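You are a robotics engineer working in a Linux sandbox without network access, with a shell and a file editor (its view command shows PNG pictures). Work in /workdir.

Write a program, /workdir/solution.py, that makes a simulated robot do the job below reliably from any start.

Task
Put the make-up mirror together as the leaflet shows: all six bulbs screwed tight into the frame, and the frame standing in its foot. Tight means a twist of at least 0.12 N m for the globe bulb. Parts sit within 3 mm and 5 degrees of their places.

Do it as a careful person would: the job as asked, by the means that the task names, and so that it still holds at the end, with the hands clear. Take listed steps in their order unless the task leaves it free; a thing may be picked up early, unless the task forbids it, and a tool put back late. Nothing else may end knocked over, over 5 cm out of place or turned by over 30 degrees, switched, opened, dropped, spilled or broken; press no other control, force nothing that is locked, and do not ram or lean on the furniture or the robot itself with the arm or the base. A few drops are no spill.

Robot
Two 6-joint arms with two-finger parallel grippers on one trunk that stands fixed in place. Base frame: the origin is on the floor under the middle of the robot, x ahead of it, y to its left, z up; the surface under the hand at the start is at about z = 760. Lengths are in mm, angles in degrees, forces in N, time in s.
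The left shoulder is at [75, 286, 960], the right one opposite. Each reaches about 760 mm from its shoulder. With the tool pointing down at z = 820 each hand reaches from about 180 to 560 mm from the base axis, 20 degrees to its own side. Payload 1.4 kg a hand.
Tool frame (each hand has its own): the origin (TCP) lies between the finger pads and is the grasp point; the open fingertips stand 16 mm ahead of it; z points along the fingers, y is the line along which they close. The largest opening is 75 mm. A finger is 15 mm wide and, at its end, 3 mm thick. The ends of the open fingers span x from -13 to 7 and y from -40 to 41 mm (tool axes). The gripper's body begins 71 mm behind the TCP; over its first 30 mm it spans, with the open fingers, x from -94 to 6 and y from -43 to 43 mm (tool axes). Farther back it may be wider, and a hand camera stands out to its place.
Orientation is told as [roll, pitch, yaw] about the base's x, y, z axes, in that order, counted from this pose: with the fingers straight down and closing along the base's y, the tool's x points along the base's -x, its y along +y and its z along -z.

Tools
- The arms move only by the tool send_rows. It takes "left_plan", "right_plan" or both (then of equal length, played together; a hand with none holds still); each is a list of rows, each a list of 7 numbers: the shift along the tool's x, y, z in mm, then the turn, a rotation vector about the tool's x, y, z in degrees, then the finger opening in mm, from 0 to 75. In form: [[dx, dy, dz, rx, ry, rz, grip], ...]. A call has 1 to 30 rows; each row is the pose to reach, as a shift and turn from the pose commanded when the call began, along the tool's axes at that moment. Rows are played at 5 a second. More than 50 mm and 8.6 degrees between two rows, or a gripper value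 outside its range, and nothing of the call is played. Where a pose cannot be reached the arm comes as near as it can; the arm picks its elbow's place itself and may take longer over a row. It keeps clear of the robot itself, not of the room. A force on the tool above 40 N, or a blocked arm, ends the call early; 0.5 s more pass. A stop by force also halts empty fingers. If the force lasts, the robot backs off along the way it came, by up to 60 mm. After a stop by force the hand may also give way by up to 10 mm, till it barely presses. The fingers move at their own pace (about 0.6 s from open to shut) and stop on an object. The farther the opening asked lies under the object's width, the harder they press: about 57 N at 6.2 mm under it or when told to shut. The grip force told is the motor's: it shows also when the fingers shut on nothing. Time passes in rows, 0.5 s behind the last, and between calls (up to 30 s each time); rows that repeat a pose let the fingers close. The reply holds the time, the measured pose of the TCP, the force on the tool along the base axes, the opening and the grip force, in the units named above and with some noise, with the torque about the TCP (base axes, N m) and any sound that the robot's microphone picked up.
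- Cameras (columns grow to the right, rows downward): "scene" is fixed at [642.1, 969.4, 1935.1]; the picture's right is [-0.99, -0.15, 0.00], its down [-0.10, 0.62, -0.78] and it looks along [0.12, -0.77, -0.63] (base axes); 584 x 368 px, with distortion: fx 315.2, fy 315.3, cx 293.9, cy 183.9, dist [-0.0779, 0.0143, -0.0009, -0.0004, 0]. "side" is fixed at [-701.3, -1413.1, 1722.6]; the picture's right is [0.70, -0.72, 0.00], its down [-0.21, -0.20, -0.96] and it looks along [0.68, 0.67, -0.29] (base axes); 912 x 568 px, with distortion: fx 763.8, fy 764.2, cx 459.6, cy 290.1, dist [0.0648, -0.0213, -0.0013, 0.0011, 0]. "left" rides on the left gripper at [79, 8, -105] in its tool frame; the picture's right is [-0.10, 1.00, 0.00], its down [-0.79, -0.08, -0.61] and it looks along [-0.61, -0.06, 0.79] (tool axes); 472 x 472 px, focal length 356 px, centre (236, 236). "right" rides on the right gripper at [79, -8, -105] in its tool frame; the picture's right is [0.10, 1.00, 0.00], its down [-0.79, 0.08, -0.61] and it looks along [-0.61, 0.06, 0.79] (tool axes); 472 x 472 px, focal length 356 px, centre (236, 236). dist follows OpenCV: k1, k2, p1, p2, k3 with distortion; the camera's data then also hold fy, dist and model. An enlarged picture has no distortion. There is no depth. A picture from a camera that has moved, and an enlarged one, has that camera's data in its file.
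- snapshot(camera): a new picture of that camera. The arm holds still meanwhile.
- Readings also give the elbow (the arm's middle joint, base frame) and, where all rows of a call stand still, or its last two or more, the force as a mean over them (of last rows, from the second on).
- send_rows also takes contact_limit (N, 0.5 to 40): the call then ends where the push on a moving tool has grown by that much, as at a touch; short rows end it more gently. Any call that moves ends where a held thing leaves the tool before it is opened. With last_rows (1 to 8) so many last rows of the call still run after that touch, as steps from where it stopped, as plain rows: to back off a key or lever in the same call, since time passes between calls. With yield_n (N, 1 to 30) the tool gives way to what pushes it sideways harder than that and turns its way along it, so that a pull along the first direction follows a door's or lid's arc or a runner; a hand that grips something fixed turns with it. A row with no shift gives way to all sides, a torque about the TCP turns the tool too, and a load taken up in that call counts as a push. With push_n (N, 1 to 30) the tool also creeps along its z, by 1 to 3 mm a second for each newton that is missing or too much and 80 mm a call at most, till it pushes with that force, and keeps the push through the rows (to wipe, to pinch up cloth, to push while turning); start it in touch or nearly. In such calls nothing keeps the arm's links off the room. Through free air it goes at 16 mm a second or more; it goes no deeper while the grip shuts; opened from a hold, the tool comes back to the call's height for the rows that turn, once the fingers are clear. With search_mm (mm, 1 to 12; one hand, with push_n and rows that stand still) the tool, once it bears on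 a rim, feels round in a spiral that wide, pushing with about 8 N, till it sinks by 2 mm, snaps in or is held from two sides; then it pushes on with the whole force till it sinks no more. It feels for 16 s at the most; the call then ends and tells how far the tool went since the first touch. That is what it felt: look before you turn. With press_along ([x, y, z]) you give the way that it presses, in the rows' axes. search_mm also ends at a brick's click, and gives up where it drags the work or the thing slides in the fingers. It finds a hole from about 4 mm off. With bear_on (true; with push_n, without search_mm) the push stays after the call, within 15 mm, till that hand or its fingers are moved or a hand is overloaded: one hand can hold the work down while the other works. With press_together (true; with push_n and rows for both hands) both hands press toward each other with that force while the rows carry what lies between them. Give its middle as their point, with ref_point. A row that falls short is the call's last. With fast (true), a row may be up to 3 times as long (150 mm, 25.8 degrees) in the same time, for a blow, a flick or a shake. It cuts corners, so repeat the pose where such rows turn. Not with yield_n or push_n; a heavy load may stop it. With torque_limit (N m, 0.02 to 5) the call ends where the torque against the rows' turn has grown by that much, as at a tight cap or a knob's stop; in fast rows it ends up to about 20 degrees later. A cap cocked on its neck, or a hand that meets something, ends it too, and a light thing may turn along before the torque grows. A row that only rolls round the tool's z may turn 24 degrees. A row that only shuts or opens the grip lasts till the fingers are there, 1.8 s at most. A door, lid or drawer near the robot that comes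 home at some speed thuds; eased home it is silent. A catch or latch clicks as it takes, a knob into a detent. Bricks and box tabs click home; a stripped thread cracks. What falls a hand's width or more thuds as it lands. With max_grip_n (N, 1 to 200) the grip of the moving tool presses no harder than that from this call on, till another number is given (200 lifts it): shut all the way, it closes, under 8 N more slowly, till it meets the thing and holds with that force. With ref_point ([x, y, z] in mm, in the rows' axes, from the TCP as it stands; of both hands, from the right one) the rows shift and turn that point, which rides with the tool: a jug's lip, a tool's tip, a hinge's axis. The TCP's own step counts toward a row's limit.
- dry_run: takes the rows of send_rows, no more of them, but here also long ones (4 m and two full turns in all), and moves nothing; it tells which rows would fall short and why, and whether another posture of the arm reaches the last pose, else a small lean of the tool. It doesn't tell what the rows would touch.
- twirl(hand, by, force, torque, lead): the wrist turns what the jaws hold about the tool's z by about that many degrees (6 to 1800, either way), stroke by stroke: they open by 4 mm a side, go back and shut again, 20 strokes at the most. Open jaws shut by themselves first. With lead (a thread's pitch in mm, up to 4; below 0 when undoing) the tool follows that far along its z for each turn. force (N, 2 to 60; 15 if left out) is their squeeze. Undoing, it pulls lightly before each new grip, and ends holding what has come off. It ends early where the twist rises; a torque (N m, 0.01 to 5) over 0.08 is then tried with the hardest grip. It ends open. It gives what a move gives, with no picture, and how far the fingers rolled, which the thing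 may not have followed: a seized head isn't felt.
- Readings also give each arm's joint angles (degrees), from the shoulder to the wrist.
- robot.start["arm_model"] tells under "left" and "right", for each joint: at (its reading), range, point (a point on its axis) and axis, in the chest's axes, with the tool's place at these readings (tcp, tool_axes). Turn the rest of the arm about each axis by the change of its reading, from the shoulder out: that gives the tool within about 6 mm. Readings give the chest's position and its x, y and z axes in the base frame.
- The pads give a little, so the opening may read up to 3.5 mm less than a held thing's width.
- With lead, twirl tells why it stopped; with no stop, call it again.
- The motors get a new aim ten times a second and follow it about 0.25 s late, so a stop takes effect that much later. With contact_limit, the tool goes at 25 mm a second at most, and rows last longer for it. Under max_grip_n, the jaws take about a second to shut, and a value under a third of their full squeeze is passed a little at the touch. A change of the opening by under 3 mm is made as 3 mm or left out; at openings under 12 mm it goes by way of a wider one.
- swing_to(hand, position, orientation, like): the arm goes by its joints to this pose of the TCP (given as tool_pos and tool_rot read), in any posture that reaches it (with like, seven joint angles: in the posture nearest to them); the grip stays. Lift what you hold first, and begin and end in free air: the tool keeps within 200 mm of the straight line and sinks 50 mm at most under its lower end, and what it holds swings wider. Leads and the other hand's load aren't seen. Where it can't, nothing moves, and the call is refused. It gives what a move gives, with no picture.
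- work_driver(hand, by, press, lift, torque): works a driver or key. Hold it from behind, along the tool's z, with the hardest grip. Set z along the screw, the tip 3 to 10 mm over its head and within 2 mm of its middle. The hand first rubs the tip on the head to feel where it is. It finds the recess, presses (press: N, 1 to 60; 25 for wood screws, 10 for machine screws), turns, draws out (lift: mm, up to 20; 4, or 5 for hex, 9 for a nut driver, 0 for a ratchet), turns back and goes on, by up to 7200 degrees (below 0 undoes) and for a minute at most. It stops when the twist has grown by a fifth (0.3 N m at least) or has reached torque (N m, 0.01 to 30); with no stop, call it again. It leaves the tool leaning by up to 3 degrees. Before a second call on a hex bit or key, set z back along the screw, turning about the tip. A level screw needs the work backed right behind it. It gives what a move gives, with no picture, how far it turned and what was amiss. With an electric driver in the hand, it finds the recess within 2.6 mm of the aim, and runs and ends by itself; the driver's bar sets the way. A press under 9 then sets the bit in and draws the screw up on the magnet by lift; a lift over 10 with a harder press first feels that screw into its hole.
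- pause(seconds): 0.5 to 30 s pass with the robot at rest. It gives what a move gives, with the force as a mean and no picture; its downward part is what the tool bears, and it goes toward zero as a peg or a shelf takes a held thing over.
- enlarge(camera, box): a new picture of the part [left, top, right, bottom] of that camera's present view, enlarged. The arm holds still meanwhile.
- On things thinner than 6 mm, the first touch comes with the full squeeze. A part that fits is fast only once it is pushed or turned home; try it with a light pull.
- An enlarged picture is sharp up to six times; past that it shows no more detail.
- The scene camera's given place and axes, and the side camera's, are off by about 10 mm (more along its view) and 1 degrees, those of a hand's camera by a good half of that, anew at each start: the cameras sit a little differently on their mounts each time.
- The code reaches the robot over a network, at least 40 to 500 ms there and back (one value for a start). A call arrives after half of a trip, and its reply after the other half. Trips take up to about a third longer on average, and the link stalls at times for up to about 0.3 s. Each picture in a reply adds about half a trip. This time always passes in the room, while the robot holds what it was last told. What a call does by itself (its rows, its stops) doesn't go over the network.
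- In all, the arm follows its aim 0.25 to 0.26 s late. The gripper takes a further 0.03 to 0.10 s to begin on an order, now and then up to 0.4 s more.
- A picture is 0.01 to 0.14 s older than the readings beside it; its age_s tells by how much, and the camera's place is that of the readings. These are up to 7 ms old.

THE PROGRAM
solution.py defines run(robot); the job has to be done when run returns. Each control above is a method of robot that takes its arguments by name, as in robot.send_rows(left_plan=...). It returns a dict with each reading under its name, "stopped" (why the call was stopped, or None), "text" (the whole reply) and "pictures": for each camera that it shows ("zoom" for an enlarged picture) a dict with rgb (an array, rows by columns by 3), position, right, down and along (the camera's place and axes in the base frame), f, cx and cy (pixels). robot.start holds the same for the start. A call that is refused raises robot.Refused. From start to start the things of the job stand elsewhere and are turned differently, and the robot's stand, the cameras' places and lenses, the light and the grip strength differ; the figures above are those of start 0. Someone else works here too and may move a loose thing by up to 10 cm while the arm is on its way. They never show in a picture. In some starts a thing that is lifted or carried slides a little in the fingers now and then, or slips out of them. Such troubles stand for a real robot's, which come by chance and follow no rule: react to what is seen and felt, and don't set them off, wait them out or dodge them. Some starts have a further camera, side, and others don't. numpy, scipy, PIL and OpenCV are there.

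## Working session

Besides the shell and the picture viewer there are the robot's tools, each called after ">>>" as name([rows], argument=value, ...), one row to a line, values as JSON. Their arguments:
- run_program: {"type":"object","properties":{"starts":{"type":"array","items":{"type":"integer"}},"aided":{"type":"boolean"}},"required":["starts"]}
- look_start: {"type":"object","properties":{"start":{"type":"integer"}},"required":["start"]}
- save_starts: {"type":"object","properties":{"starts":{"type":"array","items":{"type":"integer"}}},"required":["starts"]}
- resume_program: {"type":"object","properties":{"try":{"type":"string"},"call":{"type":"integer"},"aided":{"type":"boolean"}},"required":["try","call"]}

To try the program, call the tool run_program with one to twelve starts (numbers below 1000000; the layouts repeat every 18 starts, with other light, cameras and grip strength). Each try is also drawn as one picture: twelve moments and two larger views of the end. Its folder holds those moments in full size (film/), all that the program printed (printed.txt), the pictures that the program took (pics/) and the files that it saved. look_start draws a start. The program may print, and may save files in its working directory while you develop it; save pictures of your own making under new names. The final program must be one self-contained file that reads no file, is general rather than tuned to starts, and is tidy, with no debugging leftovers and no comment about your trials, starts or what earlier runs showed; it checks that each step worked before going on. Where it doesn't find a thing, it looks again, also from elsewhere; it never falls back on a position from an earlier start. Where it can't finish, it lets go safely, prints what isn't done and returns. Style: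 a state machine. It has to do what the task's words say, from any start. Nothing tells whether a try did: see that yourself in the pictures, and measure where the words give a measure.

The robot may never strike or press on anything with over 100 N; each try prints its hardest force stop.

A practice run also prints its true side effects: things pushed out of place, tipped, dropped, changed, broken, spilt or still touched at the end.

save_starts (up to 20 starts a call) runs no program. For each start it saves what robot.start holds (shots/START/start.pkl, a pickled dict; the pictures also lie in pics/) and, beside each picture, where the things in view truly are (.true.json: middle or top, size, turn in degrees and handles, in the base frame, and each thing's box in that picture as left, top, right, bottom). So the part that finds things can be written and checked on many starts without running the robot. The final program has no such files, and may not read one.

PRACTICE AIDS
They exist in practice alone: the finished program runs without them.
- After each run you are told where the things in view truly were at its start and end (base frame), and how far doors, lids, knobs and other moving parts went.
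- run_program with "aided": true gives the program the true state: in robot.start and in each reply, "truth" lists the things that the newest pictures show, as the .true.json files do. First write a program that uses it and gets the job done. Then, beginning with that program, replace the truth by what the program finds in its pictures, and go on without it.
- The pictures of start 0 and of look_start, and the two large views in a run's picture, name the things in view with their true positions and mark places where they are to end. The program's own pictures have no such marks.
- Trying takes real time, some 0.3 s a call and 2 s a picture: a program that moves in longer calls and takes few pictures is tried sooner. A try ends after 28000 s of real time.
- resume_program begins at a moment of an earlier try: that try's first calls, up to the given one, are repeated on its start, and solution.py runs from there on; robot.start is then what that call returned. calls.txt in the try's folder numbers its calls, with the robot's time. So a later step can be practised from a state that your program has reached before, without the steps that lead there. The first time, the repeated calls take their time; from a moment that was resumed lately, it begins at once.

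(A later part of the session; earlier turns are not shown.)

```bash
cd /workdir/dev && cat job.py
```

```text
# ---------------------------------------------------------------- handling the bulbs

CARRY_GRIP, TURN_GRIP = 15.0, 6.0
TIGHT_GRIPS = (11, 13, 15, 16, 17, 18, 19, 20, 21, 22)     # the fingers slip on the globe before the foot lifts
TIGHT_RISES = np.linspace(0.22, 0.14, len(TIGHT_GRIPS))    # N m over the twist of a bulb that turns freely
TIGHT_STROKE = 40                       # degrees
THREAD_START, SEATED = 30.3, 23.2       # how far a globe's middle is out of the socket's mouth
PUSHED, LEAN = 27.5, 2.6                # the globe's aim at the thread's start, and how far that tips the frame back
CLOSE_UP = dict(degrees=0.5, fewest=16)   # a view of a small part of the frame tells little of how it is turned


class Handler(Planner):
    """The moves that the states are made of."""

    hold = slanted(SLANTS[0])   # the pose, in the left tool's axes, of the bulb that is screwed
    drift = np.zeros(3)         # how far its globe seems to shift, by that arm's errors, for each degree of roll

    def look_again(self, arm, B):
        """Inspects a loose bulb anew and returns its present pose."""
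        self.park(self.other(arm))
        seen = self.inspect(arm, B[:3, 3])
        if seen is None:
            raise Trouble('a bulb is no longer where it lay')
        self.loose = [seen if known is B else known for known in self.loose]
        return seen

    def pick(self, arm, B, T):
        """Takes up the bulb at the pose B, with the tool at about T."""
        arm.grip, middle, held = BULB_OPENING, B[:3, 3], inv(T) @ B
        self.travel(arm, T @ APPROACH)
        roomy = arm.room(T, self.furniture() + self.mirror() + self.strays(B), BULB_OPENING, -9) > 2
        arm.grip = opening = BULB_OPENING if roomy else BULB_OPENING - 5
        arm.barred.append(arm.solve(T))         # a grasp that fails is not tried again
        middle, T = self.home_in(arm, middle, 16, T, held)
        arm.line(T @ pose(p=-16 * Z), 10)
        for margin in (3.5, 3, 1.5):
            middle, T = self.home_in(arm, middle, 6, T, held)
            arm.line(T, 4)
            if arm.reading('ft_force')[2] > 9 and np.linalg.norm(arm.tool[:3, 3] - T[:3, 3]) > 3:
                raise Trouble('a finger has come down on something')
            arm.settle(T, within=1.2, tries=2)
            self.grip_globe(arm, CARRY_GRIP)
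            middle = self.globe(arm, middle, 9)
            if pad_margin(apply(inv(arm.tool), middle)) > margin:
                break
            arm.open(opening)
        else:
            raise Trouble('the globe does not come well between the fingers')
        arm.barred.pop()
        arm.holds, arm.held = 'bulb', held
        self.loose = [known for known in self.loose if known is not B]
        arm.line(shifted(T, 50 * Z), 14)
        self.check_hold(arm)

    def home_in(self, arm, middle, across, T, held):
        """Finds a globe anew; returns its middle, and the grasp T shifted to it."""
        seen = self.globe(arm, middle, across)
        ray = unit(seen - arm.camera[:3, 3])
        middle = seen - 0.4 * ray * (ray @ (seen - middle))
        return middle, shifted(T, middle - apply(T, held[:3, 3]))

    def grip_globe(self, arm, force):
        arm.shut(force)
        if not 28 < arm.opening < 37:
            raise Trouble('the fingers missed the globe')

    def check_hold(self, arm, view=None):
        """Finds the globe between the fingers anew."""
        middle = self.globe(arm, apply(arm.tool, arm.held[:3, 3]), 9, view)
        arm.held = pose(arm.held[:3, :3], apply(inv(arm.tool), middle))

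    def put_down(self, arm, place, T):
        """Lays the held bulb at the pose place, with the tool at about T."""
        self.travel(arm, shifted(T, 35 * Z))
        view = arm.view()
        self.glance(arm, view)
        self.check_hold(arm, view)
        T = shifted(T, place[:3, 3] - apply(T, arm.held[:3, 3]))
        arm.line(shifted(T, 8 * Z), 6)
        arm.settle(shifted(T, 8 * Z), within=1.2, tries=2)
        arm.line(shifted(T, -3 * Z), 2, touching=True)
        arm.open(BULB_OPENING)
        self.loose.append(place)
        arm.line(arm.tool @ APPROACH, 12)
        self.look_again(arm, place)

    def watch(self, socket, held):
        """Sets the right camera to see a socket from the side, past the left hand."""
        first, last = self.stroke_range(socket, held)
        poses = [self.facing(self.on_axis(socket, out), roll, held) for out in (22, 75) for roll in (first, (first + last) / 2, last)]
        sweep = np.vstack([self.left.balls(q) for q in (self.world.readings('left', T) for T in poses) if q is not None])
        body = Balls(placed(poses[0], hand_balls(46)[hand_balls(46)[:, 2] < -35]), 10)
        bulbs = [Balls(placed(self.mark('frame'), fitted_balls([k])), 6) for k in self.fitted - {socket}]
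        aside = 15 - SOCKETS[socket][2] / 14       # keeps most of the frame in the picture
        self.right.grip = 75.0
        for spare in (20, 5, -12):
            T = self.viewpoint(self.right, self.on_axis(socket, 14), 330, 64, -15,
                               [Balls(sweep, ARM_GAP + spare)], [body, *bulbs], aside)
            if T is not None:
                self.travel(self.right, T)
                self.confirm(self.right, self.right.view(), 'frame')
                return
        raise Trouble('the right camera gets no view of the socket')

    def side_view(self, socket, out):
        """An enlarged picture from the right camera of a socket and a globe that is about so far
        out of it, and that camera's pose in the frame's axes."""
        arm, view = self.right, self.right.view()
        fit = self.match(arm, view, 'frame')
        if not fit:
            raise Trouble('the frame is not where it was')
        zoom = arm.zoom(view, self.on_axis(socket, out / 2 + 3), 105)
        views = [self.covered(arm, each, 'frame') for each in (view, zoom)]
        C = refine(views, PLATE, fit.C, (4, 3, 2, 2), (2, 4), inv(arm.camera) @ self.mark('frame')).C
        hand = inv(arm.camera) @ self.left.tool
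        self.left.hide_hand(zoom, hand, [np.sign(inv(hand)[1, 3])])
        return zoom, inv(C)

    def depth(self, socket):
        """How far the globe of the bulb in a socket is out of the mouth; nan where it does not show."""
        zoom, camera = self.side_view(socket, 26)
        middle = find_bulb(zoom, inv(camera) @ bulb_pose(SOCKETS[socket] - 26 * X, X), 7, 3)
        if middle is None:
            return np.nan
        ray = camera[:3, :3] @ middle
        return np.linalg.lstsq(np.column_stack([ray, X]), SOCKETS[socket] - camera[:3, 3], rcond=None)[0][1]

    def roll_shift(self, socket, first, last):
        """How far a socket seems to shift, by the left arm's errors, from the first roll to the last."""
        arm, sights = self.left, []
        for roll in (last, first):
            arm.line(self.facing(self.on_axis(socket, 48), roll, arm.held), 15)
            self.world.drift('left', 0.3)
            view = arm.view()
            fit = self.confirm(arm, view, 'frame', pixels=30, **CLOSE_UP)
            sights.append((arm.q, apply(inv(arm.eye) @ fit.C, SOCKETS[socket])))
            self.check_hold(arm, view)
        return np.subtract(*[apply(self.world.tool('left', q), mouth) for q, mouth in sights])

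    def see_bulb(self, socket, with_axis=False):
        """The held bulb's pose in the frame's axes, from both hand cameras; corrects its pose in the hand."""
        arm, view = self.left, self.left.view()
        self.check_hold(arm, view)
        zoom, camera = self.side_view(socket, np.linalg.norm((arm.tool @ arm.held)[:3, 3] - self.on_axis(socket, 0)))
        F = self.right.camera @ inv(camera)
        middle = find_bulb(zoom, inv(self.right.camera) @ arm.tool @ arm.held, 9, 8)
        if middle is None:
            raise Trouble('the bulb is not to be seen before its socket')
        fit, eye = self.match(arm, view, 'frame', F, 18, **CLOSE_UP), inv(F) @ arm.camera
        if fit and np.linalg.norm(apply(inv(fit.C) - eye, apply(arm.eye, HELD))) < 8:
            eye = inv(fit.C)
        to_tool = (inv(arm.tool) @ F)[:3, :3]
        seen = crossing([eye, camera], [apply(arm.eye, arm.held[:3, 3]), middle])
        axis = to_tool.T @ arm.held[:3, 2]
        if with_axis:
            axis = side_axis(zoom, camera, bulb_pose(apply(camera, middle), axis))
        elif seen[0] > MOUTH_X - THREAD_END - 0.4:      # the mouth holds the cap
            axis = unit(axis + 1.5 * unit(SOCKETS[socket] - seen))
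        arm.held = bulb_pose(apply(inv(eye @ arm.eye), seen), to_tool @ axis)
        if abs(arm.held[1, 2]) > 0.25 or not 14 < np.degrees(np.arctan2(-arm.held[0, 2], arm.held[2, 2])) < 45:
            raise Trouble('the bulb sits askew in the fingers')
        return bulb_pose(seen, axis)

    def line_up(self, socket, roll, with_axis):
        """Brings the cap's tip just before the socket's mouth. Returns the left arm's error there."""
        arm, error = self.left, np.zeros(3)
        stem = CAP_END * self.leaning(LEAN)[:3, 0]
        arm.line(self.facing(self.on_axis(socket, 14) - stem, roll, arm.held, LEAN), 4, 3)
        for k in range(4):
            B = self.see_bulb(socket, with_axis and k == 0)
            error = apply(arm.tool, arm.held[:3, 3]) - apply(self.mark('frame'), B[:3, 3])
            if k and np.linalg.norm((apply(B, CAP_END * Z) - SOCKETS[socket])[1:]) < 1.5:
                break
            T = self.facing(self.on_axis(socket, 5) - stem + error, roll, arm.held, LEAN)
            arm.line(T, 4, 3)
            arm.settle(T, apply(arm.held, CAP_END * Z), 1.0, 3)
        return error

    def feel_in(self, socket, roll, error):
        """Presses the cap into the mouth and circles it there. Returns the left arm's error, corrected,
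        when the cap is in up to its thread, or None."""
        arm, middle, tip = self.left, self.left.held[:3, 3], np.zeros(3)
        for radius in (0, 2, 3, 2, 3):
            point, held = self.on_axis(socket, PUSHED, LEAN) + error, pose(arm.held[:3, :3], middle)
            way = [point, *[point + radius * heading(90, a) for a in range(0, 361, 45) if radius]]
            if np.linalg.norm(tip[1:]) > 3.5:       # the tip is on the rim: it is set in anew
                way = [point - 10 * self.mark('frame')[:3, 0]]
            arm.through([self.facing(p, roll, held, LEAN) for p in [*way, point]], 2, touching=True)
            tip = apply(self.see_bulb(socket), CAP_END * Z) - SOCKETS[socket]
            error = error - self.mark('frame')[:3, 1:3] @ tip[1:]
            if tip[0] > CAP_END - THREAD_START and np.linalg.norm(tip[1:]) < 3.5:
                arm.held = pose(arm.held[:3, :3], middle)
                return error
        return None

    def stays_in(self, socket):
        """Whether the left camera sees the held bulb still in the socket."""
        arm, view = self.left, self.left.view()
        self.check_hold(arm, view)
        fit = self.match(self.right, self.right.view(), 'frame')
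        fit = fit and self.match(arm, view, 'frame', self.right.camera @ fit.C, 24, **CLOSE_UP)
        if not fit:
            raise Trouble('the frame is not to be seen behind the bulb')
        return (SOCKETS[socket] - apply(inv(fit.C) @ arm.eye, arm.held[:3, 3]))[0] < THREAD_START + 2.3

    def roll(self, rolls, points, held, lean=0, **options):
        """Rolls the left hand about the axis of a bulb whose globe goes from the first point to the second."""
        n = int(abs(rolls[1] - rolls[0]) / 6.2) + 2
        poses = [self.facing(point, roll, held, lean) for point, roll in zip(np.linspace(*points, n), np.linspace(*rolls, n))]
        self.left.follow([self.left.solve(T) for T in poses[1:]], **options)

    def wind_back(self, first, last):
        """Rolls the open left hand back round a bulb in its socket. Returns the places that the
        globe seems to have at the first and at the last roll."""
        arm, inward = self.left, self.mark('frame')[:3, 0]
        end = self.globe(arm, apply(arm.tool, HELD), 13)
        self.roll((last, first), (end, end - self.drift * (last - first)), self.hold)
        start = self.globe(arm, apply(arm.tool, HELD), 10)
        self.drift = (end - start - inward * (inward @ (end - start))) / (last - first)
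        arm.settle(self.facing(start, first, self.hold), HELD, 0.8, 2)
        return start, start + (self.drift + 0.018 * inward) * (last - first)

    def stroke(self, rolls, points, grip):
        """Grips the globe, turns it and lets it go. Returns the twist read at the stroke's end."""
        self.grip_globe(self.left, grip)
        self.roll(rolls, points, self.hold, touching=True)
        twist = -self.mark('frame')[:3, 0] @ self.left.reading('moment')
        self.left.open(ROLL_OPENING)
        return twist

    def back_off(self, arm):
        """Draws a hand back out of what it is close to."""
        if arm.gaps(arm.q, self.furniture() + self.mirror() + self.strays()).min() < 12:
            ways = [arm.tool @ APPROACH, shifted(arm.tool, 50 * Z)]
            if arm.holds == 'bulb':
                ways = [shifted(arm.tool, -45 * (arm.tool @ arm.held)[:3, 2]), *ways]
            elif arm.holds == 'frame':
                ways = ways[1:]
            arm.line(max(ways, key=lambda T: min(arm.room(T, self.solids(arm), margin=0), 12)), 10)


# ---------------------------------------------------------------- the job

COLLAR_GRASP = pose(tilted(0, 70), (-10.3, -68, 0)) @ pose(p=(1.5, 0, -15.5))   # the tool in the frame's axes
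COLLAR = pose(p=(-14.5, -68, 0))
TONGUE_CORNER = pose(p=(5.4, -25, TONGUE_END))
SLOT_DEPTH = 24.5
ORDER = (1, 3, 5, 0, 2, 4)            # the right column first, each from the bottom up
TRAY_PLACES = [(465, 210), (380, 300), (560, 120), (560, 300), (380, 120)]
MOST_TROUBLES, MOST_MOVES = 12, 30


class Job(Handler):
    """The state machine: a state is a method that does one step and returns the next state."""

    def __init__(self, robot):
        super().__init__(robot)
        self.tight = set()
        self.twists = {socket: [] for socket in ORDER}
        self.arm = self.bulb = self.limit = self.socket = self.rolls = None   # what the next state works on
        self.trail = []                                            # the frame's poses since it left its rests
        self.seat = None                                           # the tool's pose at which the held bulb may have caught
        self.troubles = self.moves = self.misses = 0

    def run(self, state):
        while state:
            try:
                state = state()
            except Trouble as trouble:
                print(f'{state.__name__}: {trouble}')
                self.troubles += 1
                state = self.recover if self.troubles < MOST_TROUBLES else self.give_up

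    def around(self, name, offset):
        """Places at which to look for a thing that belongs at this offset on the board."""
        usual = apply(self.board, offset)
        first = self.mark(name)[:3, 3] if name in self.world.nominal else usual
< truncated lines 280-353 >
...= 1
        B = self.look_again(self.arm, self.bulb)
        move = self.best_move(self.arm, B, self.limit)
        if move:
            _, grasp, place, release = move
            self.pick(self.arm, B, grasp)
            self.put_down(self.arm, place, release)
        return self.choose

    def take_frame(self):
        arm = self.right
        self.park(self.left)
        for azimuth in (25, -35):
            self.confirm(arm, self.look_at(arm, self.mark('frame')[:3, 3], 310, azimuth, -62), 'frame')
        arm.grip = 38.0
        self.travel(arm, shifted(self.mark('frame') @ COLLAR_GRASP, 70 * Z))
        for height, step in ((20, 15), (0, 6)):
            self.confirm(arm, arm.view(), 'frame')
            arm.line(shifted(self.mark('frame') @ COLLAR_GRASP, height * Z), step)
        T = self.mark('frame') @ COLLAR_GRASP
        arm.settle(T, within=1, tries=2)
        arm.line(shifted(T, -2.5 * Z), 2, touching=True)
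        arm.shut(200)
        if not 19 < arm.opening < 26:
            raise Trouble('the fingers missed the collar')
        arm.holds, arm.held, self.trail = 'frame', inv(COLLAR_GRASP), [self.mark('frame')]
        halfway = pose(rot(Y, -50) @ LYING, apply(self.board, (-20, -250, 176))) @ pose(p=(15, 68, 0))
        for F in (shifted(self.mark('frame'), 55 * Z), halfway, pose(p=apply(self.board, (45, -150, 216)))):
            self.trail.append(F)
            self.carry(F)
            if not self.holds_firmly():
                raise Trouble('the frame has slid in the fingers')
        return self.stand_frame

    def carry(self, F):
        self.travel(self.right, F @ inv(self.right.held), step=20, turn=4)
        self.check_frame_hold()

    def check_frame_hold(self):
        """Finds the frame's pose in the right hand anew, also where it has swung round the collar."""
        arm, view, best = self.right, self.right.view(), None
        for spin, swing in product((0, 14, -14, 28, -28), (0, 15, -15, 30, -30, 45, -45, 60)):
            if best and best.share > 0.52 or not 19 < arm.opening < 26:
                break
            turned = arm.held @ COLLAR @ nudge([spin, swing, 0, 0, 0, 0]) @ inv(COLLAR)
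            fit = self.match(arm, view, 'frame', arm.tool @ turned)
            best = max(best, fit, key=lambda fit: fit.share * fit.count if fit else 0)
        if not best:
            raise Trouble('the frame is not to be seen in the fingers')
        arm.held = inv(arm.eye) @ best.C

    def holds_firmly(self):
        slip = difference(COLLAR_GRASP @ self.right.held @ COLLAR, COLLAR)
        return np.linalg.norm(slip[:3]) < 12 and slip[3] < 5.5 and abs(slip[5]) < 6

    def watch_slot(self):
        """Sets the left camera to see the slot, and returns the foot's pose in that camera's axes."""
        arm = self.left
        final = self.mark('foot') @ STANDING
        shunned = [Balls(placed(shifted(final, up * Z), FRAME_BALLS), 15) for up in (0, 55)]
        shunned += [Balls(self.right.balls(self.right.solve(shifted(final @ COLLAR_GRASP, up * Z))), ARM_GAP) for up in (0, 55)]
        view = self.look_at(arm, apply(self.mark('foot'), (0, 0, 50)), 350, -55, -27, shunned)
        fit = self.confirm(arm, view, 'foot')
        views = [view, arm.zoom(view, apply(self.mark('foot'), (0, 0, 30)), 180)]
        return refine([self.covered(arm, each, 'foot') for each in views], FOOT, fit.C, (4, 3, 2, 2)).C

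    def see_tongue(self, foot):
        """Corrects the frame's pose in the right hand by what the left camera sees of it and the
        foot. Returns the frame's pose in the foot's axes."""
        arm, view = self.left, self.left.view()
        views = [view, arm.zoom(view, apply(self.mark('foot'), (0, 0, 45)), 180)]
        fit = self.match(arm, view, 'frame', self.right.tool @ self.right.held)
        now = refine([self.covered(arm, each, 'foot') for each in views], FOOT, foot, (8, 5, 3, 2), (0.5, 10))
        if not fit or now.share < 0.3:
            raise Trouble('the tongue is not to be seen over the slot')
        if np.linalg.norm(now.C[:3, 3] - foot[:3, 3]) > 2.5:
            foot[:] = now.C
        return inv(foot) @ refine([self.covered(arm, each, 'frame') for each in views], FRAME, fit.C, (4, 3, 2, 2)).C

    def stand_frame(self):
        """Sets one corner of the tongue into the slot, feels it home, and lowers the frame."""
        arm = self.right
        foot = self.watch_slot()

        def at(x, y, height, pitch, roll):
            corner = pose(rot(Y, pitch) @ rot(X, roll), (x + 5.4, y - 25, FOOT_HEIGHT + height))
            return self.mark('foot') @ corner @ inv(TONGUE_CORNER) @ inv(arm.held)

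        self.travel(arm, at(-4, 7, 30, 8, 6), step=20, turn=4)
        for height in (14, 5):
            arm.held = inv(arm.tool) @ self.mark('foot') @ self.see_tongue(foot)
            arm.line(at(-4, 7, height, 8, 6), 4, 2)
            arm.settle(at(-4, 7, height, 8, 6), (arm.held @ TONGUE_CORNER)[:3, 3], 1.5, 3)
        x, y = (self.see_tongue(foot) @ TONGUE_CORNER)[:2, 3] + (-5.4, 25)
        if abs(x + 4) > 4 or abs(y - 7) > 6:
            raise Trouble('the tongue is not over the slot')
        feel = [(-5, 7, -9, 8, 6), (1, 7, -9, 8, 6), (0, 7, -11, 1, 6), (0, -4, -11, 0, 6), (0, -4, -14, 0, 0), (0, 0, -16, 0, 0)]
        arm.through([at(*point) for point in feel], 2, 1, touching=True)
        if self.see_tongue(foot)[2, 3] > STANDING[2, 3] + SLOT_DEPTH - 2.5:
            raise Trouble('the tongue did not find the slot')
        self.lower_frame(foot)
        arm.open(40)
        self.standing = True
        self.world.place('frame', self.mark('foot') @ STANDING, [2, 2, 1, 4, 4, 1])
        arm.line(arm.tool @ APPROACH, 10)
        self.park(arm)
        self.check_standing()
        return self.choose

    def lower_frame(self, foot):
        """Rocks the frame down its slot, and takes the strain off the arm between the pushes."""
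        arm = self.right
        for _ in range(5):
            F = self.see_tongue(foot)
            if F[2, 3] < STANDING[2, 3] + 2:
                return
            arm.relax()
            mouth = inv(arm.tool) @ self.mark('foot') @ pose(p=(0, 0, FOOT_HEIGHT))
            upright, way = -rotvec(F[:3, :3]) * [1, 1, 0], min(F[2, 3] - STANDING[2, 3], 10)
            rocking = [(0, -1.5, 0.3), (1, 0, 0.5), (0, 1, 0.7), (-1, 0, 0.9), (0, -1.5, 1), (0, 0, 1)]
            arm.through([arm.tool @ mouth @ nudge([*upright + (roll, pitch, 0), 0, 0, -way * part]) @ inv(mouth)
                         for roll, pitch, part in rocking], 3, 1, touching=True)

    def check_standing(self):
        """Makes sure that the frame stands all the way down in its foot; returns the picture."""
        arm = self.left
        view = self.look_at(arm, apply(self.mark('foot'), (0, 0, 60)), 440, -30, -25)
        frame, foot = self.confirm(arm, view, 'frame').C, self.confirm(arm, view, 'foot', degrees=1).C
        mouth = FOOT_HEIGHT * Z
        aside = np.cross(unit(apply(foot, mouth)), apply(frame @ inv(STANDING), mouth))
        if np.linalg.norm(aside) > 3 or np.linalg.norm(difference(frame, foot)[:3]) > 5:
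            raise Trouble('the frame does not sit right in its foot')
        return view

    def fetch(self):
        B = self.look_again(self.left, self.bulb)
        T = screwing_grasp(self.left, B, self.finished() + self.strays(B), self.best_slant(self.socket))
        if T is None:
            return self.choose
        self.pick(self.left, B, T)
        self.misses = 0
        self.watch(self.socket, self.left.held)
        _, last = self.stroke_range(self.socket, self.left.held)
        self.travel(self.left, self.standoff(self.socket, 75, last, self.left.held))
        return self.start_bulb

    def start_bulb(self):
        """Sets the held bulb into its socket and gives it the first turn."""
        arm, socket = self.left, self.socket
        first, last = self.stroke_range(socket, arm.held)
        shift = self.roll_shift(socket, first, last)
        error = self.line_up(socket, first, with_axis=not self.misses)
        self.seat = self.facing(self.on_axis(socket, PUSHED + 1) + error, first, arm.held)
        error = self.feel_in(socket, first, error)
        if error is not None:
            start = self.on_axis(socket, PUSHED, LEAN) + error
            self.roll((first, last), (start, start + shift), arm.held, LEAN, touching=True)
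            self.seat = self.facing(self.on_axis(socket, PUSHED + 1) + error + shift, last, arm.held)
        return self.try_bulb

    def try_bulb(self):
        """Tries the bulb with a light pull. Lets it go where its thread has caught, else draws it out."""
        arm, socket, outward = self.left, self.socket, -self.mark('frame')[:3, 0]
        seat, self.seat, arm.holds = self.seat, None, None
        self.fitted.add(socket)
        for pull in (10, 20):
            arm.line(shifted(seat, pull * outward), 2, touching=True)
            if self.stays_in(socket):
                arm.line(seat, 2, touching=True)
                arm.open(ROLL_OPENING)
                self.confirm(self.right, self.right.view(), 'frame')
                return self.screw
        arm.holds = 'bulb'
        self.fitted.remove(socket)
        self.confirm(self.right, self.right.view(), 'frame')
        self.misses += 1
        if self.misses > 2:
            raise Trouble('the thread does not catch')
        return self.start_bulb

    def screw(self):
        """Turns the bulb stroke by stroke till it is seated."""
        arm, socket = self.left, self.socket
        self.hold = held = slanted(self.best_slant(socket))
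        self.rolls = first, last = self.stroke_range(socket, held)
        end = self.on_axis(socket, 27)
        if np.linalg.norm(apply(arm.tool, HELD) - end) > 25:
            self.watch(socket, held)
            arm.grip = ROLL_OPENING
            self.travel(arm, self.standoff(socket, 85, last, held))
            view = arm.view()
            self.confirm(arm, view, 'frame', pixels=30, **CLOSE_UP)
            end = self.globe(arm, self.on_axis(socket, 27), 10, view)
        arm.line(self.facing(self.globe(arm, end, 12), last, held), 8, 3)
        self.drift, twists, grip, out = np.zeros(3), self.twists[socket], TURN_GRIP, np.inf
        for stroke in range(int(2000 / (last - first))):
            points = self.wind_back(first, last)
            if stroke % 3 == 0 or not out > SEATED + 2:
                before, out = out, self.depth(socket)
                if out < SEATED or out > before - 0.2:
                    grip = min(grip + 2.5, TIGHT_GRIPS[1])
            twists.append(self.stroke(self.rolls, points, grip))
            if out < SEATED or out < SEATED + 2 and min(twists[-3:]) > np.median(twists[:7]) + TIGHT_RISES[-1]:
                return self.tighten
        raise Trouble('the bulb does not get down to its seat')

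    def tighten(self):
        """Gives the seated bulb short strokes, with a firmer and firmer grip, till it takes the twist."""
        socket, (first, last) = self.socket, self.rolls
        rolls, twists = (max(first, last - TIGHT_STROKE), last), []
        for grip, rise in zip(TIGHT_GRIPS, TIGHT_RISES):
            twists.append(self.stroke(rolls, self.wind_back(*rolls), grip))
            if max(twists) > np.median(self.twists[socket][:7]) + rise:
                self.tight.add(socket)
                self.left.line(self.standoff(socket, 80, last, self.hold), 12)
                return self.choose
        raise Trouble('the bulb does not get tight')

    def check(self):
        """Makes sure that the mirror stands with all its bulbs, and takes the hands away."""
        self.park(self.right)
        view = self.check_standing()
        for socket in ORDER:
            near = apply(inv(self.left.camera), self.on_axis(socket, 23))
            if view and find_globe(view, near, 6, 10) is None:
                view = None
            if not view and not self.shows_bulb(socket):
                self.tight.discard(socket)
                self.fitted.discard(socket)
                raise Trouble('a bulb is missing from the frame')
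        self.park(self.left)
        print('The mirror stands in its foot, with all six bulbs tight.')

    def free_hands(self):
        """Opens the fingers that hold nothing, takes the strain off the arms, and draws them back."""
        for arm in (self.left, self.right):
            if not arm.holds or arm.opening < 15 or self.seat is not None:
                arm.open(max(arm.opening, BULB_OPENING))
            elif arm.holds == 'bulb':
                arm.relax()
            self.back_off(arm)
        self.seat = None

    def recover(self):
        if self.seat is not None and self.left.opening > 15:
            return self.try_bulb
        self.free_hands()
        if self.right.holds == 'frame':
            self.check_frame_hold()
            if self.holds_firmly() and len(self.trail) == 4:
                self.carry(self.trail[-1])
                self.discover(self.left, 'foot', self.around('foot', (60, 0, 0)))
                return self.stand_frame
        self.lay_frame_back()
        self.lay_bulbs_down()
        return self.survey

    def lay_bulbs_down(self):
        for arm in (self.left, self.right):
            if arm.holds == 'bulb':
                solids = self.furniture() + self.mirror() + self.strays()
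                for held, (_, place) in product((arm.held, slanted(SLANTS[0])), self.resting_places()):
                    release = setting_down(arm, held, place, solids)
                    if release is not None:
                        self.put_down(arm, place, release)
                        break

    def lay_frame_back(self):
        arm = self.right
        if arm.holds == 'frame':
            self.park(self.left)
            for F in self.trail[-2:0:-1]:
                self.carry(self.in_reach(F))
                self.trail.pop()
            for height in (30, 10, -4):
                self.check_frame_hold()
                arm.line(self.in_reach(shifted(self.trail[0], height * Z)) @ inv(arm.held), 5, 3)
            arm.open(40)
            self.back_off(arm)

    def in_reach(self, F):
        """The pose F of the held frame, turned in its plane as far as the wrist needs it."""
        turned = [F @ pose(rot(X, turn)) for turn in sorted(range(-40, 41, 5), key=abs)]
        return next((T for T in turned if self.right.margin(T @ inv(self.right.held)) > 4), F)

    def give_up(self):
        for step in (self.free_hands, self.lay_bulbs_down, self.lay_frame_back, self.free_hands):
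            try:
                step()
            except Trouble as trouble:
                print(f'{step.__name__}: {trouble}')
        if not self.standing:
            print('Not done: the frame does not stand in its foot.')
        print(f'Not done: {len(SOCKETS) - len(self.tight)} bulbs are not screwed tight, and the mirror is unchecked.')


def run(robot):
    job = Job(robot)
    job.run(job.survey)
```

>>> run_program(starts=[89,72,58,44,41,43])

```text
start 89: the program ran to its end; ended at 2727 s after 1449 calls; force stops 0; side effects: none; picture: runs/056_start89/film.png
truly, at the start (base frame, mm): pink mirror frame middle [365.0, -158.0, 818.0], turned 180.0 degrees; globe bulb middle [336.0, 422.0, 783.0], turned -9.0 degrees; globe bulb middle [462.0, 253.0, 783.0], turned -16.0 degrees; globe bulb middle [275.0, 104.0, 785.0], turned -1.0 degrees; globe bulb middle [258.0, 38.0, 786.0], turned -25.0 degrees; globe bulb middle [327.0, 48.0, 785.0], turned 4.0 degrees; globe bulb middle [333.0, 104.0, 785.0], turned 0.0 degrees; mirror kit board middle [365.0, 80.0, 782.0], turned -90.0 degrees; pink mirror foot middle [425.0, 80.0, 785.0], turned -90.0 degrees; mirror kit leaflet middle [593.0, 80.0, 893.0], turned -90.0 degrees
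truly, at the end (base frame, mm): pink mirror frame middle [410.0, 79.0, 904.0], turned -89.0 degrees; globe bulb middle [383.0, 11.0, 926.0], turned -88.0 degrees; globe bulb middle [377.0, 147.0, 996.0], turned -87.0 degrees; globe bulb middle [380.0, 147.0, 926.0], turned -86.0 degrees; globe bulb middle [383.0, 147.0, 856.0], turned 85.0 degrees; globe bulb middle [381.0, 11.0, 996.0], turned -87.0 degrees; globe bulb middle [386.0, 11.0, 856.0], turned -86.0 degrees; mirror kit board middle [365.0, 80.0, 782.0], turned -90.0 degrees; pink mirror foot middle [421.0, 80.0, 785.0], turned -89.0 degrees; mirror kit leaflet middle [593.0, 80.0, 893.0], turned -90.0 degrees
move_bulb: the bulb is not where it should be
The mirror stands in its foot, with all six bulbs tight.

start 72: the program ran to its end; ended at 2545 s after 1270 calls; force stops 0; side effects: none; picture: runs/056_start72/film.png
truly, at the start (base frame, mm): pink mirror frame middle [415.0, -308.0, 818.0], turned 180.0 degrees; globe bulb middle [417.0, 321.0, 782.0], turned 10.0 degrees; globe bulb middle [315.0, 122.0, 783.0], turned -58.0 degrees; globe bulb middle [320.0, 279.0, 785.0], turned 38.0 degrees; globe bulb middle [499.0, 134.0, 783.0], turned 52.0 degrees; globe bulb middle [381.0, -57.0, 786.0], turned 96.0 degrees; globe bulb middle [317.0, -59.0, 786.0], turned -93.0 degrees; mirror kit board middle [415.0, -70.0, 782.0], turned -90.0 degrees; pink mirror foot middle [475.0, -70.0, 785.0], turned -90.0 degrees; mirror kit leaflet middle [643.0, -70.0, 893.0], turned -90.0 degrees
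truly, at the end (base frame, mm): pink mirror frame middle [463.0, -70.0, 904.0], turned -90.0 degrees; globe bulb middle [434.0, -2.0, 926.0], turned -88.0 degrees; globe bulb middle [437.0, -138.0, 856.0], turned -90.0 degrees; globe bulb middle [432.0, -2.0, 996.0], turned -90.0 degrees; globe bulb middle [437.0, -2.0, 856.0], turned -82.0 degrees; globe bulb middle [435.0, -138.0, 926.0], turned -88.0 degrees; globe bulb middle [432.0, -138.0, 996.0], turned -95.0 degrees; pink mirror foot middle [474.0, -70.0, 785.0], turned -90.0 degrees; mirror kit board middle [415.0, -70.0, 782.0], turned -90.0 degrees
The mirror stands in its foot, with all six bulbs tight.

start 58: the program ran to its end; ended at 2283 s after 1373 calls; force stops 0; side effects: none; picture: runs/056_start58/film.png
truly, at the start (base frame, mm): pink mirror frame middle [515.0, -208.0, 818.0], turned 180.0 degrees; globe bulb middle [445.0, 398.0, 783.0], turned 57.0 degrees; globe bulb middle [574.0, 365.0, 783.0], turned 4.0 degrees; globe bulb middle [409.0, 159.0, 786.0], turned 76.0 degrees; globe bulb middle [398.0, 42.0, 786.0], turned -23.0 degrees; globe bulb middle [400.0, 295.0, 785.0], turned -78.0 degrees; globe bulb middle [618.0, 157.0, 783.0], turned -5.0 degrees; mirror kit board middle [515.0, 30.0, 782.0], turned -90.0 degrees; pink mirror foot middle [575.0, 30.0, 785.0], turned -90.0 degrees
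truly, at the end (base frame, mm): pink mirror frame middle [562.0, 30.0, 904.0], turned -90.0 degrees; globe bulb middle [536.0, 98.0, 856.0], turned -88.0 degrees; globe bulb middle [531.0, 98.0, 996.0], turned -90.0 degrees; globe bulb middle [533.0, 98.0, 926.0], turned -93.0 degrees; globe bulb middle [537.0, -38.0, 856.0], turned -91.0 degrees; globe bulb middle [534.0, -38.0, 926.0], turned -88.0 degrees; globe bulb middle [531.0, -38.0, 996.0], turned -93.0 degrees
The mirror stands in its foot, with all six bulbs tight.

start 44: the program ran to its end; ended at 3565 s after 1725 calls; force stops 0; side effects: none; picture: runs/056_start44/film.png
truly, at the start (base frame, mm): pink mirror frame middle [415.0, -308.0, 818.0], turned 180.0 degrees; globe bulb middle [282.0, 199.0, 780.0], turned -170.0 degrees; globe bulb middle [363.0, 37.0, 783.0], turned -8.0 degrees; globe bulb middle [355.0, -28.0, 786.0], turned 176.0 degrees; globe bulb middle [328.0, 128.0, 785.0], turned 9.0 degrees; globe bulb middle [459.0, 319.0, 786.0], turned 29.0 degrees; globe bulb middle [293.0, -99.0, 785.0], turned -60.0 degrees; mirror kit board middle [415.0, -70.0, 782.0], turned -90.0 degrees; pink mirror foot middle [475.0, -70.0, 785.0], turned -90.0 degrees; mirror kit leaflet middle [643.0, -70.0, 893.0], turned -90.0 degrees
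truly, at the end (base frame, mm): pink mirror frame middle [463.0, -70.0, 904.0], turned -89.0 degrees; globe bulb middle [433.0, -138.0, 996.0], turned -88.0 degrees; globe bulb middle [435.0, -2.0, 856.0], turned -86.0 degrees; globe bulb middle [430.0, -2.0, 996.0], turned -90.0 degrees; globe bulb middle [438.0, -138.0, 856.0], turned -88.0 degrees; globe bulb middle [432.0, -2.0, 926.0], turned -87.0 degrees; globe bulb middle [436.0, -138.0, 926.0], turned 114.0 degrees; pink mirror foot middle [474.0, -70.0, 785.0], turned -89.0 degrees; mirror kit board middle [415.0, -70.0, 782.0], turned -90.0 degrees
move_bulb: the bulb is not where it should be
The mirror stands in its foot, with all six bulbs tight.

start 41: the program ran to its end; ended at 2910 s after 1774 calls; force stops 0; side effects: none; picture: runs/056_start41/film.png
truly, at the start (base frame, mm): pink mirror frame middle [465.0, -358.0, 818.0], turned 180.0 degrees; globe bulb middle [413.0, 266.0, 783.0], turned 155.0 degrees; globe bulb middle [351.0, 146.0, 783.0], turned -58.0 degrees; globe bulb middle [401.0, -138.0, 785.0], turned -38.0 degrees; globe bulb middle [399.0, -39.0, 786.0], turned -114.0 degrees; globe bulb middle [353.0, 41.0, 786.0], turned 78.0 degrees; globe bulb middle [545.0, 75.0, 783.0], turned -74.0 degrees; mirror kit board middle [465.0, -120.0, 782.0], turned -90.0 degrees; pink mirror foot middle [525.0, -120.0, 785.0], turned -90.0 degrees
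truly, at the end (base frame, mm): pink mirror frame middle [513.0, -121.0, 904.0], turned -89.0 degrees; globe bulb middle [483.0, -53.0, 926.0], turned 68.0 degrees; globe bulb middle [489.0, -189.0, 856.0], turned -89.0 degrees; globe bulb middle [486.0, -53.0, 856.0], turned -90.0 degrees; globe bulb middle [484.0, -189.0, 996.0], turned -89.0 degrees; globe bulb middle [684.0, 132.0, 774.0], turned 123.0 degrees; globe bulb middle [486.0, -189.0, 926.0], turned -89.0 degrees; mirror kit leaflet middle [693.0, -120.0, 893.0], turned -90.0 degrees; pink mirror foot middle [524.0, -120.0, 785.0], turned -89.0 degrees; side hook middle [824.0, 375.0, 815.0], turned 108.0 degrees; mirror kit board middle [465.0, -120.0, 782.0], turned -90.0 degrees; lipstick cap middle [838.0, -94.0, 806.0], turned 174.0 degrees; side hook middle [851.0, 382.0, 815.0], turned 108.0 degrees; lipstick cap middle [837.0, -119.0, 816.0], turned 172.0 degrees; lipstick cap middle [862.0, -97.0, 808.0], turned 169.0 degrees; lipstick cap middle [863.0, -123.0, 814.0], turned 176.0 degrees
fetch: a bulb is no longer where it lay
move_bulb: a bulb is no longer where it lay
choose: there is no bulb that can be taken
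choose: there is no bulb that can be taken
choose: there is no bulb that can be taken
choose: there is no bulb that can be taken
move_bulb: a bulb is no longer where it lay
choose: there is no bulb that can be taken
move_bulb: a bulb is no longer where it lay
move_bulb: a bulb is no longer where it lay
choose: there is no bulb that can be taken
move_bulb: a bulb is no longer where it lay
Not done: 1 bulbs are not screwed tight, and the mirror is unchecked.

start 43: the program ran to its end; ended at 1160 s after 649 calls; force stops 0; side effects: none; picture: runs/056_start43/film.png
truly, at the start (base frame, mm): pink mirror frame middle [415.0, -208.0, 818.0], turned -180.0 degrees; globe bulb middle [323.0, 241.0, 783.0], turned -63.0 degrees; globe bulb middle [310.0, 90.0, 783.0], turned -162.0 degrees; globe bulb middle [311.0, 336.0, 786.0], turned 112.0 degrees; globe bulb middle [495.0, 402.0, 786.0], turned -141.0 degrees; globe bulb middle [385.0, 403.0, 786.0], turned 118.0 degrees; globe bulb middle [384.0, 2.0, 786.0], turned -60.0 degrees; mirror kit board middle [415.0, 30.0, 782.0], turned -90.0 degrees; pink mirror foot middle [475.0, 30.0, 785.0], turned -90.0 degrees; mirror kit leaflet middle [643.0, 30.0, 893.0], turned -90.0 degrees
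truly, at the end (base frame, mm): pink mirror frame middle [464.0, 30.0, 904.0], turned -90.0 degrees; globe bulb middle [387.0, 249.0, 800.0], turned 30.0 degrees; globe bulb middle [458.0, 189.0, 800.0], turned -51.0 degrees; globe bulb middle [387.0, 185.0, 799.0], turned 51.0 degrees; globe bulb middle [458.0, 253.0, 800.0], turned -52.0 degrees; globe bulb middle [438.0, -38.0, 856.0], turned -91.0 degrees; globe bulb middle [459.0, 318.0, 800.0], turned -98.0 degrees; mirror kit board middle [415.0, 30.0, 782.0], turned -90.0 degrees; pink mirror foot middle [475.0, 30.0, 785.0], turned -90.0 degrees; mirror kit leaflet middle [643.0, 30.0, 893.0], turned -90.0 degrees; lipstick cap middle [788.0, 56.0, 806.0], turned 174.0 degrees; lipstick cap middle [787.0, 31.0, 816.0], turned 172.0 degrees
fetch: the bulb is not where it should be
recover: the bulb is not where it should be
recover: the bulb is not where it should be
recover: the bulb is not where it should be
recover: the bulb is not where it should be
recover: the bulb is not where it should be
recover: the bulb is not where it should be
recover: the bulb is not where it should be
recover: the bulb is not where it should be
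recover: the bulb is not where it should be
start_bulb: the bulb is not to be seen before its socket
move_bulb: stopped in row 7 (left hand): the held thing left the tool; the commanded pose is now the measured one
lay_bulbs_down: the bulb is not where it should be
Not done: 5 bulbs are not screwed tight, and the mirror is unchecked.
```

```bash
cd /workdir/dev && sed -n 276,356p job.py && cat plan.py
```

```text
    def around(self, name, offset):
        """Places at which to look for a thing that belongs at this offset on the board."""
        usual = apply(self.board, offset)
        first = self.mark(name)[:3, 3] if name in self.world.nominal else usual
        return [first, usual + (-70, 70, 0), usual + (-70, -70, 0), usual]

    def survey(self):
        for arm in (self.left, self.right):
            if arm.eye is None:
                arm.view()
            self.park(arm)
        if 'tray' not in self.world.nominal:
            self.discover(self.left, 'tray', TRAY_PLACES)
        self.discover(self.left, 'tray', self.around('tray', (0, 230, 0)))
        if self.standing:
            self.find_standing()
        else:
            self.discover(self.left, 'foot', self.around('foot', (60, 0, 0)))
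            self.park(self.left)
            self.discover(self.right, 'foot', self.around('foot', (60, 0, 0)))
            self.discover(self.right, 'frame', self.around('frame', (0, -250, 0)))
        self.scan()
        return self.choose

    def find_standing(self):
        """Finds the standing mirror anew, and whether the socket last worked on holds a bulb."""
        try:
            self.discover(self.left, 'frame', self.around('frame', (60, 0, 0)), RESTING['foot'] @ STANDING)
        except Trouble:
            self.standing = bool(self.tight)
            raise
        F = self.mark('frame')
        foot = pose(rot(Z, bearing(F[:3, 0])[0]), (*apply(F, (0, 0, -135))[:2], BOARD_Z))
        if np.linalg.norm(difference(foot, self.mark('foot'))) > 6:
            self.world.place('foot', foot, ON_THE_BOARD)
        self.check_standing()
        if self.socket is not None:
            self.fitted = self.tight | ({self.socket} if self.shows_bulb(self.socket) else set())

    def shows_bulb(self, socket):
        """Whether the left camera sees a bulb in this socket from any side."""
        for azimuth, elevation in ((-15, -20), (-40, -35), (5, -40)):
            view = self.look_at(self.left, self.on_axis(socket, 26), 260, azimuth, elevation)
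            self.confirm(self.left, view, 'frame')
            if find_globe(view, apply(inv(self.left.camera), self.on_axis(socket, 26)), 7, 8) is not None:
                return True
        return False

    def choose(self):
        """Picks the next step: finish a bulb, lay the bulbs out, stand the frame, fit a bulb, check."""
        self.socket = next((k for k in ORDER if k not in self.tight), None)
        if self.socket is None:
            return self.check
        if self.socket in self.fitted:
            return self.screw
        solids = self.finished()
        if self.plan_move(lambda B: solids):
            return self.move_bulb
        if not self.standing:
            return self.take_frame
        for self.bulb in sorted(self.loose, key=lambda B: B[0, 3]):
            if screwing_grasp(self.left, self.bulb, solids + self.strays(self.bulb)) is not None:
                return self.fetch
        if self.plan_move(lambda B: solids + self.strays(B)):
            return self.move_bulb
        raise Trouble('there is no bulb that can be taken')

    def plan_move(self, solids_for):
        """Whether a bulb that can't be taken for screwing among its solids can be laid better."""
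        for self.bulb in sorted(self.loose, key=self.urgency) if self.moves < MOST_MOVES else []:
            self.limit = self.awkwardness(self.bulb, solids_for(self.bulb))
            for self.arm in (self.left, self.right):
                if self.limit >= UNREADY and self.best_move(self.arm, self.bulb, self.limit):
                    return True
        return False

    def move_bulb(self):
        self.moves += 1
        B = self.look_again(self.arm, self.bulb)
        move = self.best_move(self.arm, B, self.limit)
        if move:


# ---------------------------------------------------------------- choosing grasps

HELD = np.array([-3.0, 0.0, 7.0])     # where a globe sits between the fingers
SLANTS = (28, 32, 24, 36)             # degrees between the fingers and the axis of a bulb that is screwed
BULB_OPENING, ROLL_OPENING = 46.0, 54.0
APPROACH = pose(p=(0, 0, -55))
HOLES = [(x, y, TRAY_TOP + 15) for x in (35, -35) for y in (-65, 0, 65)]   # globes that rest on the tray's holes
HANDOVER = [(x, y, GLOBE) for x in (-85, -35) for y in (85, 30, -25)]
UNREADY = 50.0
IN_THE_SLOT = np.array([0, 0, -137.0])   # the point of the frame about which it rocks


def slanted(slant):
    """The pose, in the tool's axes, of a bulb that is held for screwing."""
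    return pose(rot(Y, -slant), HELD)


def pad_margin(middle):
    """How far a globe's middle, in the tool's axes, lies inside the outline of the fingers."""
    x, _, z = middle
    return min(5 - x, 16.5 - z, 0.71 * (x + 8) - 0.7 * (z - 16))


def grasp_room(arm, T, solids):
    """The least gap on the way into the grasp T and up out of it."""
    room = arm.room(T, solids, BULB_OPENING) if T[2, 2] < -0.4 else -99.0
    for way, spare in ((T @ pose(p=-15 * Z), 0), (T @ APPROACH, 6), (shifted(T, 50 * Z), 6)):
        if room > -9:
            room = min(room, arm.room(way, solids, BULB_OPENING) - spare)
    return room


def screwing_grasp(arm, B, solids, best=SLANTS[0]):
    """A tool pose that takes the bulb for screwing, at about the best slant; or None."""
    slants = sorted(SLANTS, key=lambda slant: abs(slant - best))
    for gap, slant, spin in product((0, -3), slants, (0, -20, 20, -45, 45, -90, 90, -135, 135, 180)):
        T = B @ pose(rot(Z, spin)) @ inv(slanted(slant))
        if grasp_room(arm, T, solids) > gap:
            return T
    return None


def any_grasps(arm, B, solids):
    """Pairs of a rating and a tool pose that takes the bulb by its globe, the best first."""
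    grasps = []
    for yaw, tilt, lean, deep in product(range(-135, 136, 15), (-15, 0, 15, 30, 45), (0, -25, 25), (7, 11)):
        R = tilted(yaw, tilt) @ rot(X, lean)
        skew = abs(R[:, 1] @ B[:3, 2])
        if skew < 0.55:
            T = pose(R, B[:3, 3] - R @ (-2, 0, deep))
            room = grasp_room(arm, T, solids)
            if room > -8:
                grasps.append((min(room, 4) - abs(tilt - 15) / 40 - abs(lean) / 20 - 3 * skew - (deep - 7) / 2, T))
    return sorted(grasps, key=lambda grasp: -grasp[0])


def setting_down(arm, held, B, solids):
    """The most upright tool pose that gives the held bulb the pose B and keeps clear, or None."""
    poses = sorted((B @ pose(rot(Z, spin)) @ inv(held) for spin in range(0, 360, 20)), key=lambda T: T[2, 2])
    return next((T for T in poses[:3] if grasp_room(arm, T, solids) > 0), None)


class Planner(Bench):
    """Chooses how the bulbs are laid out, and how the left hand turns them."""

    def finished(self):
        """The furniture, and the mirror as it will stand."""
        return self.furniture() + self.mirror(self.mark('foot') @ STANDING, range(len(SOCKETS)))

    def awkwardness(self, B, solids):
        """Under UNREADY where a bulb lies out of the way and can be taken for screwing."""
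        azimuth, elevation = bearing(B[:3, 2])
        cost = abs(azimuth + 10) / 15 + abs(elevation + 16) / 10 + np.linalg.norm(B[:3, 3] - self.mark('tray')[:3, 3]) / 40
        aside = abs(apply(inv(self.mark('foot')), B[:3, 3])[1]) > 155
        return cost if aside and screwing_grasp(self.left, B, solids) is not None else cost + UNREADY

    def resting_places(self, but=None):
        """Pairs of an awkwardness and a free pose for a bulb, the least awkward first."""
        others, places = self.strays(but), []
        solids, near = self.finished() + others, self.mirror() + others
        middles = [*apply(self.mark('tray'), HOLES), *apply(self.board, HANDOVER)]
        for middle, azimuth, elevation in product(middles, range(-100, 81, 15), (-16, 18)):
            B = bulb_pose(middle, heading(azimuth, elevation))
            if all(solid.gap(placed(B, BULB_BALLS)) > 9 for solid in near):
                astray = [moved(B, np.array([0, 0, turn, 0, 0, 0])) for turn in (-9, 9)]
                places.append((max(self.awkwardness(each, solids) for each in astray), B))
        return sorted(places, key=lambda place: place[0])

    def best_move(self, arm, B, limit):
        """A rating, grasp, place and release for laying a bulb less awkwardly than limit; or None."""
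        solids = self.furniture() + self.mirror() + self.strays(B)
        grasps = any_grasps(arm, B, solids)
        places = [place for place in self.resting_places(B) if place[0] < limit - 1] if grasps else []
        moves = []
        for rating, T in grasps[:40]:
            if moves and rating < max(move[0] for move in moves):
                break
            for cost, place in places:
                release = setting_down(arm, inv(T) @ B, place, solids)
                if release is not None:
                    moves.append((rating - 0.3 * min(cost, 12) - 6 * (1 + release[2, 2]), T, place, release))
                    break
        return max(moves, key=lambda move: move[0], default=None)

    def urgency(self, B):
        """Low for a bulb that is hemmed in by the tray or the foot, but not by other bulbs."""
        globe = np.array([[*B[:3, 3], GLOBE]])
        fixed, movable = ([solid.gap(globe) for solid in solids] for solids in (self.furniture()[-1:] + self.mirror(), self.strays(B)))
        return min(30, *fixed) - 1.5 * min([25, *movable])

    def leaning(self, lean):
        """The frame's pose when it is tipped back in its slot by so many degrees."""
        return self.mark('frame') @ pose(rot(Y, lean), IN_THE_SLOT) @ pose(p=-IN_THE_SLOT)

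    def on_axis(self, socket, out, lean=0):
        """The point on a socket's axis so far out of its mouth."""
        return apply(self.leaning(lean), SOCKETS[socket] - out * X)

    def facing(self, point, roll, held, lean=0):
        """The tool's pose that has the held bulb's globe at the point, and its axis square to the frame."""
        axis = held[:3, 2]
        across = unit(Y - axis * axis[1])
        return (pose(self.leaning(lean)[:3, :3] @ rot(X, roll) @ rot(Y, 90), point)
                @ inv(pose(np.column_stack([np.cross(across, axis), across, axis]), held[:3, 3])))

    def standoff(self, socket, out, roll, held):
        """The tool's pose so far before a socket, or higher where the robot's body is in the way."""
        T = self.facing(self.on_axis(socket, out), roll, held)
        return T if self.left.room(T, BODY, margin=0) > 5 else shifted(T, 45 * Z)

    def free_rolls(self, socket, held):
        """The rolls about a socket's axis between which the left hand can turn a bulb."""
        solids = self.furniture()[len(BODY):] + self.mirror(fitted=self.fitted - {socket}) + self.strays()

        def free(roll):
            for out in (18, 40):
                T = self.facing(self.on_axis(socket, out), roll, held)
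                q = self.world.readings('left', T)
                if self.left.room(T, solids, ROLL_OPENING, 4) < 1 or q[4] > 156 or q[2] < 36:
                    return False
            return True

        rolls = {roll for roll in range(-85, 61, 5) if free(roll)}
        for span in range(85, 0, -5):
            starts = [roll for roll in rolls if rolls >= set(range(roll, roll + span + 1, 5))]
            if starts:
                start = min(starts, key=lambda roll: abs(roll + 70))
                return start, start + span
        return 0, 0

    def stroke_range(self, socket, held):
        first, last = self.free_rolls(socket, held)
        if last - first < 20:
            raise Trouble('the left hand has no room to turn the bulb')
        return first, last

    def best_slant(self, socket):
        """The usual slant, or a steeper one where that gives a cramped arm a longer stroke."""
        return max((SLANTS[0], max(SLANTS)), key=lambda slant: min(np.ptp(self.free_rolls(socket, slanted(slant))), 55))
```

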